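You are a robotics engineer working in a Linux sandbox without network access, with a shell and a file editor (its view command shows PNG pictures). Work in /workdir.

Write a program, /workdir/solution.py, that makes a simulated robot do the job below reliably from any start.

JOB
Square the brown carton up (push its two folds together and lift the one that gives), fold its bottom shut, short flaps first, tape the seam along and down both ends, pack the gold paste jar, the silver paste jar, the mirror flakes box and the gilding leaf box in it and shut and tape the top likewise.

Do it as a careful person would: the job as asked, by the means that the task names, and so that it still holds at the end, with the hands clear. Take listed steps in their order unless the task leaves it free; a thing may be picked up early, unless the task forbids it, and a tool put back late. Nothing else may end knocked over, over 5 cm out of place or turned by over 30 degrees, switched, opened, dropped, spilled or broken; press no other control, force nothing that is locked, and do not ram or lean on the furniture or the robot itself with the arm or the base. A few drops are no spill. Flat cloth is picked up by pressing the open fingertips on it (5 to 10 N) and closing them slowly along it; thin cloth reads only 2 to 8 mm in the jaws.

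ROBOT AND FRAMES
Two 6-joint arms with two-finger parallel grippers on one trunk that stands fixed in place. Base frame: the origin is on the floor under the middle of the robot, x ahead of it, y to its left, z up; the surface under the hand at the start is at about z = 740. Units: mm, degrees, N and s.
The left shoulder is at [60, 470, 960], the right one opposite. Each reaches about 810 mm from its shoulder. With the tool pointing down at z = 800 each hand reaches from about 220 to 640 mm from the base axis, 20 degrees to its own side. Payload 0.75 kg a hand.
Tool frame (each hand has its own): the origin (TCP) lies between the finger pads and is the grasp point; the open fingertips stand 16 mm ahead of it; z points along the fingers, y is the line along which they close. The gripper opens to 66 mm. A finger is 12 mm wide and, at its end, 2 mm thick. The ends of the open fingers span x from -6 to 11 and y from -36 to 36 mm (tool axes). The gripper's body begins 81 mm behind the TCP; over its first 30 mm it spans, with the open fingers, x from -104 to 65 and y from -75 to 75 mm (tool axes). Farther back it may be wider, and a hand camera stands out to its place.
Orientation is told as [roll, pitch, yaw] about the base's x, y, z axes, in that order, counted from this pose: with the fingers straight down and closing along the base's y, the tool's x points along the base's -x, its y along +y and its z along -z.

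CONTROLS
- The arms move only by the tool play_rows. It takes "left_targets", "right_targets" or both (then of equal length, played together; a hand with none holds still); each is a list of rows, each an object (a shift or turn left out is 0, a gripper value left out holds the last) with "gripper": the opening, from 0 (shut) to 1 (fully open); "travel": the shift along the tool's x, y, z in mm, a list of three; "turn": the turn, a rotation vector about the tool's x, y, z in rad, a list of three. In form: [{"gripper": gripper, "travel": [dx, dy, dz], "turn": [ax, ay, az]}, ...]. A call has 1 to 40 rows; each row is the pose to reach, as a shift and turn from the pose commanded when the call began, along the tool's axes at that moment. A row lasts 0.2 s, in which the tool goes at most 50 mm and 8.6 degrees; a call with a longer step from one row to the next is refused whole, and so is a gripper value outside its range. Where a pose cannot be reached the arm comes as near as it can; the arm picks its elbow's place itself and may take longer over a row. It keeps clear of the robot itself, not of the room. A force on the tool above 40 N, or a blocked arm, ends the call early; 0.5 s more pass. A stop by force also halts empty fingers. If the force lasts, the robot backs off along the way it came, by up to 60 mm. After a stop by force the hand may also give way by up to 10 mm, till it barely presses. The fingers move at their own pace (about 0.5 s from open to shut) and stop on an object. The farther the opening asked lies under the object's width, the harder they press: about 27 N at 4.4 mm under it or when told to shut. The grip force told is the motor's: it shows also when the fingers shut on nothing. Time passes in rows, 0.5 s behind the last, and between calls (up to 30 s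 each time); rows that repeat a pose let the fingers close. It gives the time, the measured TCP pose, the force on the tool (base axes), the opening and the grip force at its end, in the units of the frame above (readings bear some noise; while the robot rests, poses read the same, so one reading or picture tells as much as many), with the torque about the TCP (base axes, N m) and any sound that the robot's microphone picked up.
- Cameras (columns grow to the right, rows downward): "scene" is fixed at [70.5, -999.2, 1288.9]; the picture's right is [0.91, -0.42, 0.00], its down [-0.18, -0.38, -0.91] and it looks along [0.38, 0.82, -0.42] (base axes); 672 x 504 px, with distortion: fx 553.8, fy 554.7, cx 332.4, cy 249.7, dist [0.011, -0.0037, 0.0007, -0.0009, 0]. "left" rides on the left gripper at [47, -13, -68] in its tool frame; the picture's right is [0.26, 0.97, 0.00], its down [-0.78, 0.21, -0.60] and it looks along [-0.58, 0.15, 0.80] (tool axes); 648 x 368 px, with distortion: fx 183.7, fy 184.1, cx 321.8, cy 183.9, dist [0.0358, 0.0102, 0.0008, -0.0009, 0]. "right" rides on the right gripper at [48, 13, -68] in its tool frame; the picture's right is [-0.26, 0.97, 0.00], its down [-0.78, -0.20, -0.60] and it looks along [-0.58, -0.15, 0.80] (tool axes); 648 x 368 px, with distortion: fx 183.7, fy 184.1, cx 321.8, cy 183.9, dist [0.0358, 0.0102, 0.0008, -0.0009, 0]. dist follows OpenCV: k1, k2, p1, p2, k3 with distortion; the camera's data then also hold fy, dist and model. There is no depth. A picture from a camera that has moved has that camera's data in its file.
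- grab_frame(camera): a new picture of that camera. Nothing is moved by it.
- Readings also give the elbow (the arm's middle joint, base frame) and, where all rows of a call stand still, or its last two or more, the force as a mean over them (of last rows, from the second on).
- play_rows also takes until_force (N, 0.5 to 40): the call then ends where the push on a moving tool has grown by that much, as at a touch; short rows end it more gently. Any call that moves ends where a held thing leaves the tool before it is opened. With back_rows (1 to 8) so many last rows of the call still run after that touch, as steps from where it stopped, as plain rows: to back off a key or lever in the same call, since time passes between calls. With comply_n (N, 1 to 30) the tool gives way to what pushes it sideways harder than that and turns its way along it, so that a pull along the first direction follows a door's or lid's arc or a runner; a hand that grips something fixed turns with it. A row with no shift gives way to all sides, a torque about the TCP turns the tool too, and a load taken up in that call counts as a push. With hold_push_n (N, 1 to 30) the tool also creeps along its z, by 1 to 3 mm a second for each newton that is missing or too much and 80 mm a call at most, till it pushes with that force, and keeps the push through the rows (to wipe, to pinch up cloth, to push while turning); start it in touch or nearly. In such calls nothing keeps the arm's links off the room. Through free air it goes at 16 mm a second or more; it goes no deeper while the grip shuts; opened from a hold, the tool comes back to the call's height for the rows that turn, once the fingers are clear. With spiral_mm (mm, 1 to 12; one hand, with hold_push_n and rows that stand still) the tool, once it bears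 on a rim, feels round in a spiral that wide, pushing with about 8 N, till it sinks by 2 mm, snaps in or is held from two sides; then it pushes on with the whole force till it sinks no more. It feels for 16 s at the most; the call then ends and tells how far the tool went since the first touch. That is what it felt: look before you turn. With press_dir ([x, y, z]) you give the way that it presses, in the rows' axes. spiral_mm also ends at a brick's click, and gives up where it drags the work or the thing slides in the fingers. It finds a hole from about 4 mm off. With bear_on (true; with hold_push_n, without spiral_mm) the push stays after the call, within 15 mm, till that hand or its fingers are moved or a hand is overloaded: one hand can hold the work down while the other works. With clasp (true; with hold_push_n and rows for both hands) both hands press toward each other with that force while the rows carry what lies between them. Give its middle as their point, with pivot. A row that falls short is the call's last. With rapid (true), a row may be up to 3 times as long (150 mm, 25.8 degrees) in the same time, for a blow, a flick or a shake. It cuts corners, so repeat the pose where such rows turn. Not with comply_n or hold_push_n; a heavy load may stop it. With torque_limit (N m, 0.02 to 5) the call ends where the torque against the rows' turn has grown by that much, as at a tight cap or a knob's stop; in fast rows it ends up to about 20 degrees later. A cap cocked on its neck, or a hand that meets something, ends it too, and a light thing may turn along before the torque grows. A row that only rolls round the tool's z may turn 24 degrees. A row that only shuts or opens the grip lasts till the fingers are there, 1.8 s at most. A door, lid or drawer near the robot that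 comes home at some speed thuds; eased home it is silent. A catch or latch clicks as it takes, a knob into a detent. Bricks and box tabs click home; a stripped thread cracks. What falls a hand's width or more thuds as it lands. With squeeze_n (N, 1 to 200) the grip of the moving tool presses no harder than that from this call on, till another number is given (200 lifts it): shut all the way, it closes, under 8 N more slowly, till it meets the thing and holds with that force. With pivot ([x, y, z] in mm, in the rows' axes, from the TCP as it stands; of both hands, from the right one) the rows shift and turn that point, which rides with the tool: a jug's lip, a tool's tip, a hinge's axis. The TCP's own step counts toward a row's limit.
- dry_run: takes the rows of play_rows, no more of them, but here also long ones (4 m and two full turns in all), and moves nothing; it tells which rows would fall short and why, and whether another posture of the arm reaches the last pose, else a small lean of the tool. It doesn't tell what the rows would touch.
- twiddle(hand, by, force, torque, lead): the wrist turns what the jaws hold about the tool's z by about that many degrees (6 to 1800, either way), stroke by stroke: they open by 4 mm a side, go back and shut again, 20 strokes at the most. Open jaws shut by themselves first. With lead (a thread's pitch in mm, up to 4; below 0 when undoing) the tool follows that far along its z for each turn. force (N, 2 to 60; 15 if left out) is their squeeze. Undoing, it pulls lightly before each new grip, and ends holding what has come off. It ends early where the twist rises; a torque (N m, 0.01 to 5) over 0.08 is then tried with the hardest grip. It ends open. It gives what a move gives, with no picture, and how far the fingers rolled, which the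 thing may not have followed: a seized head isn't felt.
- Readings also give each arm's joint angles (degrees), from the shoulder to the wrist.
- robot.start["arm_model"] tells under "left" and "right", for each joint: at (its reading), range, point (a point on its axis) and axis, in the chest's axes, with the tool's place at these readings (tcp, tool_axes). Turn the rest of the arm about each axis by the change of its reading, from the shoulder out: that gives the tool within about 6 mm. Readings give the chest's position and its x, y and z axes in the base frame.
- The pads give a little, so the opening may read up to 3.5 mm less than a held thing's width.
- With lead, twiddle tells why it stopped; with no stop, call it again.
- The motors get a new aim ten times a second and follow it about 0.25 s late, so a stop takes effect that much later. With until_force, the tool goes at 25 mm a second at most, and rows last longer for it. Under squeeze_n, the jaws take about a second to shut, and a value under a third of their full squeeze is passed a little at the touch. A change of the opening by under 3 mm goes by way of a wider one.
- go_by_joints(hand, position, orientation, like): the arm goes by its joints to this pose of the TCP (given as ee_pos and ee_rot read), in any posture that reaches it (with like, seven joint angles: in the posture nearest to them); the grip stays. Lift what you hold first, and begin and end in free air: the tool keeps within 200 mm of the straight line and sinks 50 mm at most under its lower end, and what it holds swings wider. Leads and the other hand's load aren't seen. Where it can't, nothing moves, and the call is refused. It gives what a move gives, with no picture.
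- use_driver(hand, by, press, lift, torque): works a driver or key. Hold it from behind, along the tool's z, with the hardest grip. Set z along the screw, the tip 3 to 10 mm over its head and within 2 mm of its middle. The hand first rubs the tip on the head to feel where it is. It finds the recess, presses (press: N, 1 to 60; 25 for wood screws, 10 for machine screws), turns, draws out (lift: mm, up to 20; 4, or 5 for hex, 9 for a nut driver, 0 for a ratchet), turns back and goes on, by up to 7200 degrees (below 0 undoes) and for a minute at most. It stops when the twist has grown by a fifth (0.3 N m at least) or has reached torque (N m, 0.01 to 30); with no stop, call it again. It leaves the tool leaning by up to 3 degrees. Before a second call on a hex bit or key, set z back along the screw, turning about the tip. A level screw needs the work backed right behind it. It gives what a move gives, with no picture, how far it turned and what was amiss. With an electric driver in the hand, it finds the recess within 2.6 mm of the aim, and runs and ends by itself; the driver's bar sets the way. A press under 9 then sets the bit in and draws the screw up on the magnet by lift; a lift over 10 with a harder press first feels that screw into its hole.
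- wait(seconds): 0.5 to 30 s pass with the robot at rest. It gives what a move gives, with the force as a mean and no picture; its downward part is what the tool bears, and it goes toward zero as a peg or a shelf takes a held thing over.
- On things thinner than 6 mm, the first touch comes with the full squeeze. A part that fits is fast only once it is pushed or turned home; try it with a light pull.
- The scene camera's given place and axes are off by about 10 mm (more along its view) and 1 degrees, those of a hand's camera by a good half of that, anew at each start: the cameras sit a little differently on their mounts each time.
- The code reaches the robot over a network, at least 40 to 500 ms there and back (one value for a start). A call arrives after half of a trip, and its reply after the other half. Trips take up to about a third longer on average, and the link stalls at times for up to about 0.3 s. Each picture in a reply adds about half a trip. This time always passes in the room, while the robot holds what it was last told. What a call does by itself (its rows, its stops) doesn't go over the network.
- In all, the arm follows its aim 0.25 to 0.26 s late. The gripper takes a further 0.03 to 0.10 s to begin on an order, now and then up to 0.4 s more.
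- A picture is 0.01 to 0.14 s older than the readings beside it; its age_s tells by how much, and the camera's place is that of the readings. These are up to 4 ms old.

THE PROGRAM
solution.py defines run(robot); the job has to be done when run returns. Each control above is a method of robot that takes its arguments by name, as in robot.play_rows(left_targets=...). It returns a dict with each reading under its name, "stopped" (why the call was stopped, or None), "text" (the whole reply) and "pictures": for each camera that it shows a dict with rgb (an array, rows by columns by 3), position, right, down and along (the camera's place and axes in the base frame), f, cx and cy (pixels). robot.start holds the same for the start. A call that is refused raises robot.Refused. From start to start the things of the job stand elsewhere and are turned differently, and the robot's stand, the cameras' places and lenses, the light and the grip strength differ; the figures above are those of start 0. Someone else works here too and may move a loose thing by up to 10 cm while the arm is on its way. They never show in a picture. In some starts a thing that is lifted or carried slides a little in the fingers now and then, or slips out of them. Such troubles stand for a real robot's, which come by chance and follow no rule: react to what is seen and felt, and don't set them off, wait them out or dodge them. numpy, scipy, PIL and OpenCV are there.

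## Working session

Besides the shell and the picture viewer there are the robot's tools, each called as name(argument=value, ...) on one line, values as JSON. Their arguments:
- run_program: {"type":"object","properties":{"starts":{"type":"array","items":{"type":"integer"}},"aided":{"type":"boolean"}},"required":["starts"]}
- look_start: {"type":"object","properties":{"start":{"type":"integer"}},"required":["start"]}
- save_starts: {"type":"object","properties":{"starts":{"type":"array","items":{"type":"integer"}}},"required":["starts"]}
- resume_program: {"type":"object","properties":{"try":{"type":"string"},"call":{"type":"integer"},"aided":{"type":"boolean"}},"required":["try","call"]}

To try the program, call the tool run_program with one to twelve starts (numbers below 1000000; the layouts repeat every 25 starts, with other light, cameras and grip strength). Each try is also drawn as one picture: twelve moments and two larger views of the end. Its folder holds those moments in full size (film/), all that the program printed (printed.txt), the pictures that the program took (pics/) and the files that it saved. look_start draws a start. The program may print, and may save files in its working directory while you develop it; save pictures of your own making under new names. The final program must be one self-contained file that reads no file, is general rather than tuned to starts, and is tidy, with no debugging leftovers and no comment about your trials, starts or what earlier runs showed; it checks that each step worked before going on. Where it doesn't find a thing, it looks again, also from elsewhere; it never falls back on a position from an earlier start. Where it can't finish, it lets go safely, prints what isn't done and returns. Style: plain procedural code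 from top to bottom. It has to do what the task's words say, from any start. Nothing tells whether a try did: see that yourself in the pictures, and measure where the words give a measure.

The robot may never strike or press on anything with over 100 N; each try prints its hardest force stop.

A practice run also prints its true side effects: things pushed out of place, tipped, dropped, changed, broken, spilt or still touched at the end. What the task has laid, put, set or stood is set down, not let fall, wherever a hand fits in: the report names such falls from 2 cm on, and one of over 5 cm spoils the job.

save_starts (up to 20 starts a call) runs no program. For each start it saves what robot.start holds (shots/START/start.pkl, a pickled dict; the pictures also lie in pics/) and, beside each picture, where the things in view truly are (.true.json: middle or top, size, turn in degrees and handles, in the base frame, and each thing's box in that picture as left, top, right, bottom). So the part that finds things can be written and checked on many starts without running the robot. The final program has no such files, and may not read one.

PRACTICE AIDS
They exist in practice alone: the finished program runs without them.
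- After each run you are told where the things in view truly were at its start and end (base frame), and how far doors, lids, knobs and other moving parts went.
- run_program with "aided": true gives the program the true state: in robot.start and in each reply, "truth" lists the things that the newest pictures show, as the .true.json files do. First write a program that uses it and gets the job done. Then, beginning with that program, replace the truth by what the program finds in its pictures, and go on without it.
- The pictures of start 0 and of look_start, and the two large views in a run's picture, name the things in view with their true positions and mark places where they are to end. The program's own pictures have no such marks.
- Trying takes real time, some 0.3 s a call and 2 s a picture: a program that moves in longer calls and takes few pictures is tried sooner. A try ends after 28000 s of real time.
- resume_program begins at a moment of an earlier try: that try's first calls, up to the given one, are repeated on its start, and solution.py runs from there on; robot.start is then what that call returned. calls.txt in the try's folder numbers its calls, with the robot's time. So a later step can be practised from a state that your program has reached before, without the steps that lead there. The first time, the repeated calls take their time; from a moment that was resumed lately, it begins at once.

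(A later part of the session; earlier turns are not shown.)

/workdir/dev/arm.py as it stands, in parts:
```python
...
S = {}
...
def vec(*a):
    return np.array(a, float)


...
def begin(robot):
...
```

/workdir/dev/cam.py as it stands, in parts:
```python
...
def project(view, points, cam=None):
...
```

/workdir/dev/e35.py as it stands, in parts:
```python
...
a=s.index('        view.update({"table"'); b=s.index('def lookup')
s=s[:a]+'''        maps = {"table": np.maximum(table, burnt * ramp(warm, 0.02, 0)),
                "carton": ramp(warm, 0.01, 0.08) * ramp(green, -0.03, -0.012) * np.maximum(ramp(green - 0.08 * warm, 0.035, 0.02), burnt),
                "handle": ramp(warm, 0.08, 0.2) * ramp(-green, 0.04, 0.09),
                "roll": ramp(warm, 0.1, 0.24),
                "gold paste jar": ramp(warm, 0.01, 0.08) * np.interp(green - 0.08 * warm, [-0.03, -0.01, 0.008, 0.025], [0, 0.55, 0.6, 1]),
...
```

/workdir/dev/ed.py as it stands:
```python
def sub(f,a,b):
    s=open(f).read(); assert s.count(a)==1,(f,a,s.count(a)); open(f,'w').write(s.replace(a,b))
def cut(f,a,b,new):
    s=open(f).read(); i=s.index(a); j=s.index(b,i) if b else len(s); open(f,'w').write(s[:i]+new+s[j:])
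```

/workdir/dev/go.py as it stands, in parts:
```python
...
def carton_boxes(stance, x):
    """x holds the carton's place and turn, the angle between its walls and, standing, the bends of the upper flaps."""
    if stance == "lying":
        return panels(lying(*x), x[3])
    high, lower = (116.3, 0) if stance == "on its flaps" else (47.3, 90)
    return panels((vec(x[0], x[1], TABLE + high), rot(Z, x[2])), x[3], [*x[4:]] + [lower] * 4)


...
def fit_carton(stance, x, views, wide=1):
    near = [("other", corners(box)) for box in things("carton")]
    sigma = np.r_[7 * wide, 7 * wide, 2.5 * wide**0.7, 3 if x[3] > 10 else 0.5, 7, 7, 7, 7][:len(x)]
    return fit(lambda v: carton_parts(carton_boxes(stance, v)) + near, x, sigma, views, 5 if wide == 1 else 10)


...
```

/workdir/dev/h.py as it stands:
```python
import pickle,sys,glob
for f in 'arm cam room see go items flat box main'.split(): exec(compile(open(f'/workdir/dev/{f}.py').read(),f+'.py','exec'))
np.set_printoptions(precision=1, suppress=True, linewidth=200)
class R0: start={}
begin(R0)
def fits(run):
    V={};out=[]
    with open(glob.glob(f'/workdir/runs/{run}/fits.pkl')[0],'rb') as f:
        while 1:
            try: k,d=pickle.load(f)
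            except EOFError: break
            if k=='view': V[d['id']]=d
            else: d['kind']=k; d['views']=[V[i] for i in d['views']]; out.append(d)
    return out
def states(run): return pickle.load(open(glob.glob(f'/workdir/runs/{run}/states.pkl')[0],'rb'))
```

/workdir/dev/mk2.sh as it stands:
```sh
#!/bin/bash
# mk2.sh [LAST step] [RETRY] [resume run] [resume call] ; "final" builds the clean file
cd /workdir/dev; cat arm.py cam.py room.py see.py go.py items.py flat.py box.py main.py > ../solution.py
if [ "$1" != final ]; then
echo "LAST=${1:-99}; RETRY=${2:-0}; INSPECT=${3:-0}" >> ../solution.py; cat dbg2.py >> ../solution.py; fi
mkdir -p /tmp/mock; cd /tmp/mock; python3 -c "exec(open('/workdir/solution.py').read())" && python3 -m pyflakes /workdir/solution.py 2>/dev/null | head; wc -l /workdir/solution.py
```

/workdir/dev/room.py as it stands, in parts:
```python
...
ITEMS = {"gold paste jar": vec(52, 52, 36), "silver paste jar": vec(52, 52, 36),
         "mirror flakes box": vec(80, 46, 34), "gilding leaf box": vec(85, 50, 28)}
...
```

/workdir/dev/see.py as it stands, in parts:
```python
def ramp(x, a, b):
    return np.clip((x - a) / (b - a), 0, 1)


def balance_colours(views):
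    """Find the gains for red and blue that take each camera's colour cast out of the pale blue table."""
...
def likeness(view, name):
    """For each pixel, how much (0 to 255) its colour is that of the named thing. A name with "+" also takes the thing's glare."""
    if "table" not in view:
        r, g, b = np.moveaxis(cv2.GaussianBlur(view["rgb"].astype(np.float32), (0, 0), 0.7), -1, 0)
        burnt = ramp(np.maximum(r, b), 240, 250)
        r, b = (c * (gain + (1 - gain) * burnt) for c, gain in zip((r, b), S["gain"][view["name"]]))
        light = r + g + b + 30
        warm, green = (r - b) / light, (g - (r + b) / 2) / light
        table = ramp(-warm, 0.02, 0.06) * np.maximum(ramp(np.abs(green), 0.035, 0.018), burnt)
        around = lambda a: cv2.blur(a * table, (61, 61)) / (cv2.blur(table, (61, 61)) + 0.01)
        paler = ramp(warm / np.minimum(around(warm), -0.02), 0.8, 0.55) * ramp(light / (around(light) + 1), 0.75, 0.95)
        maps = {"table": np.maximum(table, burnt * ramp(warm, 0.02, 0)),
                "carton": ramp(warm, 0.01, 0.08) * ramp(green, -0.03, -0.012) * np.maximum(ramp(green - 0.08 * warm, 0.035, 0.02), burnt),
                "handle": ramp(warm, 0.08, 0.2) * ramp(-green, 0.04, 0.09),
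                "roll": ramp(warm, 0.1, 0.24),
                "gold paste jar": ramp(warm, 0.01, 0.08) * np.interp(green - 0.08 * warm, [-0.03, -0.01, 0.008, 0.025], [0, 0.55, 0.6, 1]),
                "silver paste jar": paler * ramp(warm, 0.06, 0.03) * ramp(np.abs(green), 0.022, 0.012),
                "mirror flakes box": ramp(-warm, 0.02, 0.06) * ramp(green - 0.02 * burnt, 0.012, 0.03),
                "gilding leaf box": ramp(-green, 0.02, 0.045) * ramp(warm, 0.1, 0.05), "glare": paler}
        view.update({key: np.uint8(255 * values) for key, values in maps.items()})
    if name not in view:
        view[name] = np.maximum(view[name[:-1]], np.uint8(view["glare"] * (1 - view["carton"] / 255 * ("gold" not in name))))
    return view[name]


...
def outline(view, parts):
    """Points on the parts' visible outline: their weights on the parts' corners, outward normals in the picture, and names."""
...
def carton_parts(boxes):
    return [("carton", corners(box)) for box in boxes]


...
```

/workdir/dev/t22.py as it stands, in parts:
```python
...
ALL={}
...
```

```bash
cd /workdir/dev; grep -E '#(418|43.|44.) fit' ../runs/062_start221/out.txt | cut -c1-100 | head -14;  python3 - <<'E'
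exec(open('h.py').read())
F=fits('062_start221'); ds=[d for d in F if d['n']==418]; ims=[]
S.update(ds[0]['S'],size=dict(ITEMS))
for v in ds[0]['views']:
    im=v['rgb'][...,::-1].copy()
    for d,c in (ds[2],(0,0,255)),(ds[0],(0,255,0)):
        parts=carton_parts(carton_boxes('upright',d['r'][0])); w,_,_=outline(v,parts)
        for p in project(v,w@np.vstack([p for _,p in parts])): cv2.circle(im,tuple(map(int,p+.5)),1,c,-1)
    c=project(v,vec(372,-34,830)); ims.append(np.vstack([cv2.resize(cv2.getRectSubPix(m,(240,170),tuple(c)),None,fx=2,fy=2) for m in (im,np.dstack([likeness(v,'carton')]*3))]))
cv2.imwrite('../v/a.png',np.hstack(ims))
E
```

```text
  #418 fit shut>fold>find_carton:1039 w1 [373 -34 -15 90 75 75 -6 -9] sh0.61 err[-0.8  0.8 -0.6 -0.6
  #418 fit shut>fold>find_carton:1039 w3 [373 -34 -15 90 75 75 -6 -9] sh0.61 err[-0.8  0.8 -0.5 -0.6
  #418 fit shut>fold>find_carton:1039 w3 [373 -34 -15 90 7 22 -6 1] sh0.66 err[-0.7  0.7 -0.3 -0.5] 
  #418 fit shut>fold>find_carton:1039 w3 [373 -34 -15 90 80 80 -6 -8] sh0.62 err[-0.8  0.8 -0.5 -0.6
  #418 fit shut>fold>find_carton:1039 w3 [372 -34 -15 90 88 88 35 36] sh0.53 err[-0.9  0.8 -0.5 -0.5
  #418 fit shut>fold>find_carton:1039 w3 [372 -34 -15 90 88 88 35 -9] sh0.58 err[-0.9  0.7 -0.6 -0.6
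  #418 fit shut>fold>find_carton:1039 w3 [372 -34 -15 90 90 90 90 90] sh0.48 err[-0.9  0.8 -0.5 -0.6
  #418 fit shut>fold>find_carton:1039 w3 [373 -35 -15 90 11 -1 -43 -42] sh0.45 err[-0.7  0.4 -0.5 -0
  #418 fit shut>fold>find_carton:1039 w8 [373 -34 -15 90 75 75 -6 -9] sh0.61 err[-0.8  0.8 -0.6 -0.6
  #438 fit shut>fold>find_carton:1039 w1 [374 -33 -14 90 75 75 -7 -6] sh0.62 err[-0.7  1.2 -0.4 -0.5
  #438 fit shut>fold>find_carton:1039 w3 [374 -33 -14 90 75 75 -7 -6] sh0.62 err[-0.7  1.1 -0.4 -0.5
  #438 fit shut>fold>find_carton:1039 w3 [374 -33 -14 90 10 13 -5 -6] sh0.64 err[-0.5  0.8 -0.4 -0.5
  #438 fit shut>fold>find_carton:1039 w3 [374 -33 -14 90 80 80 -7 -6] sh0.64 err[-0.7  1.1 -0.3 -0.5
  #438 fit shut>fold>find_carton:1039 w3 [373 -33 -14 90 88 88 38 39] sh0.57 err[-0.8  1.2 -0.4 -0.4
```

View /workdir/v/a.png

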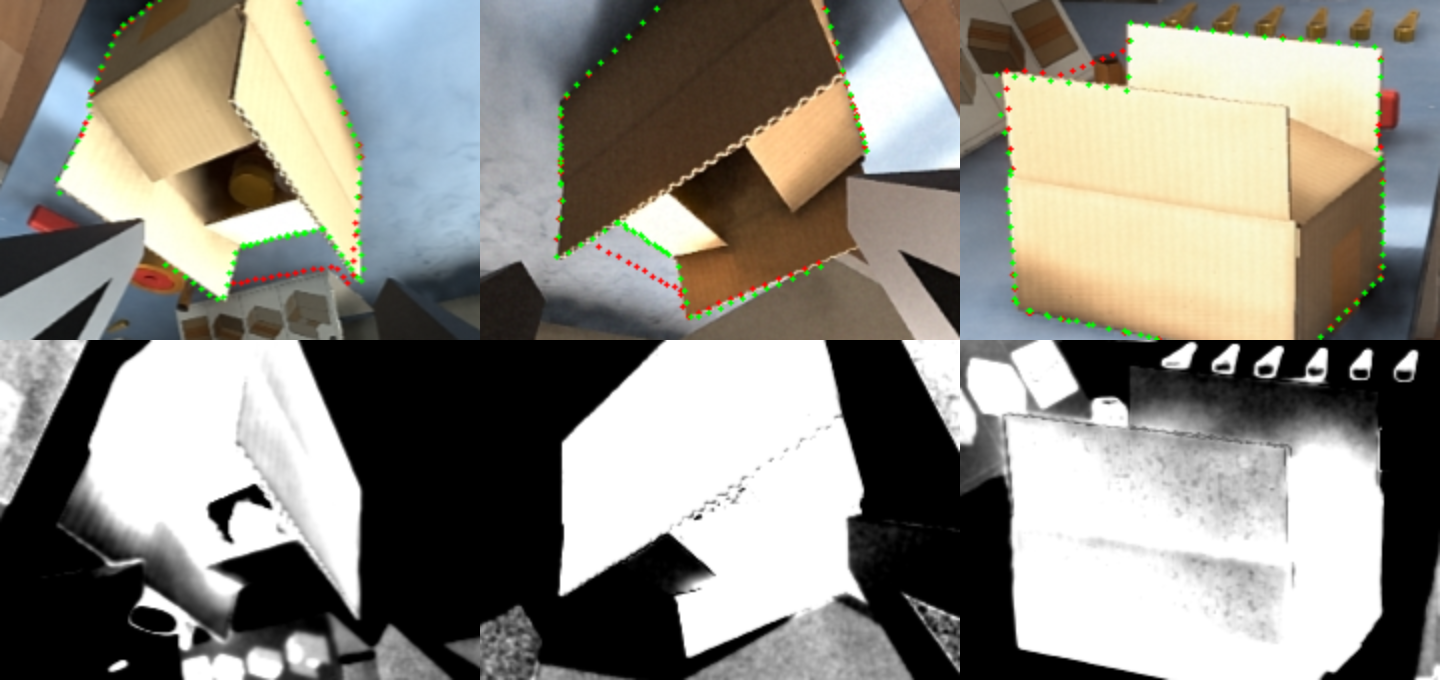

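resume_program(try="062_start215", call=556, aided=true)

```text
start 215: the program ran to its end; ended at 1143 s after 175 calls; force stops 0; side effects: none; picture: runs/063_start215/film.png
truly, at the start (base frame, mm): brown carton middle [361.0, -93.0, 742.0], turned -103.0 degrees; gold paste jar middle [306.0, 98.0, 758.0], turned -125.0 degrees; brown carton inside top [322.0, -84.0, 813.0], turned -103.0 degrees; silver paste jar middle [406.0, 68.0, 758.0], turned -105.0 degrees; mirror flakes box middle [576.0, 168.0, 757.0], turned -172.0 degrees; gilding leaf box middle [598.0, -18.0, 754.0], turned 166.0 degrees; brown carton back wall middle [330.0, -229.0, 751.0], turned to 178.0 degrees (shut 90.0, open 0.0); brown carton back bottom flap middle [251.0, -211.0, 751.0], turned to 0.0 degrees (shut 90.0, open 0.0); brown carton left wall middle [368.0, -63.0, 748.0], turned to 2.0 degrees (shut 90.0, open 0.0); brown carton front bottom flap middle [282.0, -75.0, 742.0], turned to 0.0 degrees (shut 90.0, open 0.0); brown carton left bottom flap middle [292.0, -46.0, 748.0], turned to 0.0 degrees (shut 90.0, open 0.0); brown carton back top flap middle [409.0, -247.0, 751.0], turned to 0.0 degrees (shut 90.0, open 0.0); brown carton front top flap middle [440.0, -111.0, 742.0], turned to 0.0 degrees (shut 90.0, open 0.0); brown carton left top flap middle [443.0, -81.0, 748.0], turned to 0.0 degrees (shut 90.0, open 0.0); red tape gun middle [425.0, -416.0, 769.0], turned 2.0 degrees
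truly, at the end (base frame, mm): brown carton middle [379.0, 41.0, 787.0], turned -12.0 degrees; brown carton left wall middle [265.0, -9.0, 787.0], turned to 89.4 degrees (shut 90.0, open 0.0); brown carton left top flap middle [300.0, -16.0, 829.0], turned to 89.9 degrees (shut 90.0, open 0.0); brown carton back top flap middle [358.0, -65.0, 833.0], turned to 90.0 degrees (shut 90.0, open 0.0); brown carton front top flap middle [372.0, 6.0, 833.0], turned to 90.2 degrees (shut 90.0, open 0.0); brown carton back wall middle [351.0, -100.0, 787.0], turned to 90.6 degrees (shut 90.0, open 0.0); brown carton right top flap middle [430.0, -44.0, 829.0], turned to 89.9 degrees (shut 90.0, open 0.0); brown carton right wall middle [465.0, -51.0, 787.0], turned to 89.4 degrees (shut 90.0, open 0.0)
truly, parts that move: brown carton back wall turns from 90 (shut) to 0 (open) degrees: 178 at the start, 45 to 178 on the way, 90.6 at the end; brown carton back bottom flap turns from 90 (shut) to 0 (open) degrees: 0 at the start, -8.5 to 90.4 on the way, 90 at the end; brown carton left wall turns from 90 (shut) to 0 (open) degrees: 2 at the start, 2 to 135 on the way, 89.4 at the end; brown carton front bottom flap turns from 90 (shut) to 0 (open) degrees: 0 at the start, -1.9 to 90.3 on the way, 90 at the end; brown carton left bottom flap turns from 90 (shut) to 0 (open) degrees: 0 at the start, 0 to 149 on the way, 89.7 at the end; brown carton back top flap turns from 90 (shut) to 0 (open) degrees: 0 at the start, -95.5 to 90.4 on the way, 90 at the end; brown carton front top flap turns from 90 (shut) to 0 (open) degrees: 0 at the start, -95.9 to 90.3 on the way, 90.2 at the end; brown carton left top flap turns from 90 (shut) to 0 (open) degrees: 0 at the start, 0 to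 130 on the way, 89.9 at the end
```

```bash
cd /workdir/dev; cat > t30.py <<'E'
__name__='x'; exec(open('t22.py').read()); __name__='__main__'
from multiprocessing import Pool
def strip(vs):
    for v in vs:
        for k in [k for k,x in v.items() if k=='balls' or k!='rgb' and isinstance(x,np.ndarray) and x.size>999]: del v[k]
def whiten(v,w):
    c=likeness(v,'carton'); r,g,b=np.moveaxis(cv2.GaussianBlur(v["rgb"].astype(np.float32), (0, 0), 0.7), -1, 0)
    v['carton']=np.maximum(c,np.uint8(255*w*ramp(np.minimum(r,g),232,245)*ramp((r-b)/(r+g+b+30),-0.014,-0.004)))
def job(n):
    F=fits(ALL[n].split('/')[-1]); begin(R0); balance_colours(F[0]['views']); gain=S['gain']; out=[]; seen=set()
    for d in F[1:]:
        if d['kind']!='carton' or len(d['args'])<3 or (d['n'] in seen and n!=221) or max((v['rgb'].min(2)>238).mean() for v in d['views'])<.01 or len(out)>(8 if n!=221 else 99) or 'find_carton' not in d['where']: continue
        seen.add(d['n']); S.update(d['S'],gain=gain,size=dict(ITEMS)); r=[n,d['n']]
        for w in 0,.45,.6:
            for v in d['views']: whiten(v,w)
            x,s=fit_carton(*d['args'][:2],d['views'],d['args'][2]); r+=[s,np.linalg.norm(x[:2]-d['true'][:2])]
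        strip(d['views']); out.append(r)
    return out
a=np.array(sum(Pool(2).imap(job,list(ALL)),[])); np.set_printoptions(precision=2); print(len(a)); print(a[(a[:,0]==221)&(a[:,1]==418)][:4]); a=a[(a[:,3]<15)&(a[:,0]!=221)]; print(np.percentile(a[:,2:],[0,5,50,95,100],0)); print(np.percentile(a[:,[4,6]]-a[:,[2]],[0,5,50,95,100],0).T)
E
time python3 t30.py
```

```text
575
[[221.   418.     0.61   1.14   0.8    1.02   0.8    1.06]
 [221.   418.     0.61   1.16   0.8    1.05   0.8    1.05]
 [221.   418.     0.66   1.     0.72   0.94   0.71   1.03]
 [221.   418.     0.62   1.17   0.79   1.07   0.8    1.06]]
[[0.6  0.05 0.59 0.06 0.61 0.06]
 [0.68 0.28 0.69 0.28 0.68 0.28]
 [0.88 1.1  0.88 1.1  0.88 1.09]
 [0.96 3.14 0.96 3.06 0.96 3.05]
 [0.98 9.36 0.98 9.4  0.98 9.4 ]]
[[-0.16 -0.01  0.    0.03  0.13]
 [-0.12 -0.01  0.    0.04  0.14]]
real	7m34.904s
user	12m37.863s
sys	0m6.370s
```

```bash
cd /workdir/dev; cat > e39.py <<'E'
exec(open('ed.py').read())
sub('see.py','''        maps = {"table": np.maximum(table, burnt * ramp(warm, 0.02, 0)),
                "carton": ramp(warm, 0.01, 0.08) * ramp(green, -0.03, -0.012) * np.maximum(ramp(green - 0.08 * warm, 0.035, 0.02), burnt),
''','''        brown = ramp(warm, 0.01, 0.08) * ramp(green, -0.03, -0.012) * np.maximum(ramp(green - 0.08 * warm, 0.035, 0.02), burnt)
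        maps = {"table": np.maximum(table, burnt * ramp(warm, 0.02, 0)),
                "carton": np.maximum(brown, 0.55 * ramp(np.minimum(r, g), 232, 245) * ramp(warm, -0.014, -0.004)),
''')
sub('see.py','"glare": paler}','"glare": paler, "brown": brown}')
sub('see.py','(1 - view["carton"] / 255','(1 - view["brown"] / 255')
E
python3 e39.py; ./mk2.sh 99 1 1
```

```text
2158 /workdir/solution.py
```

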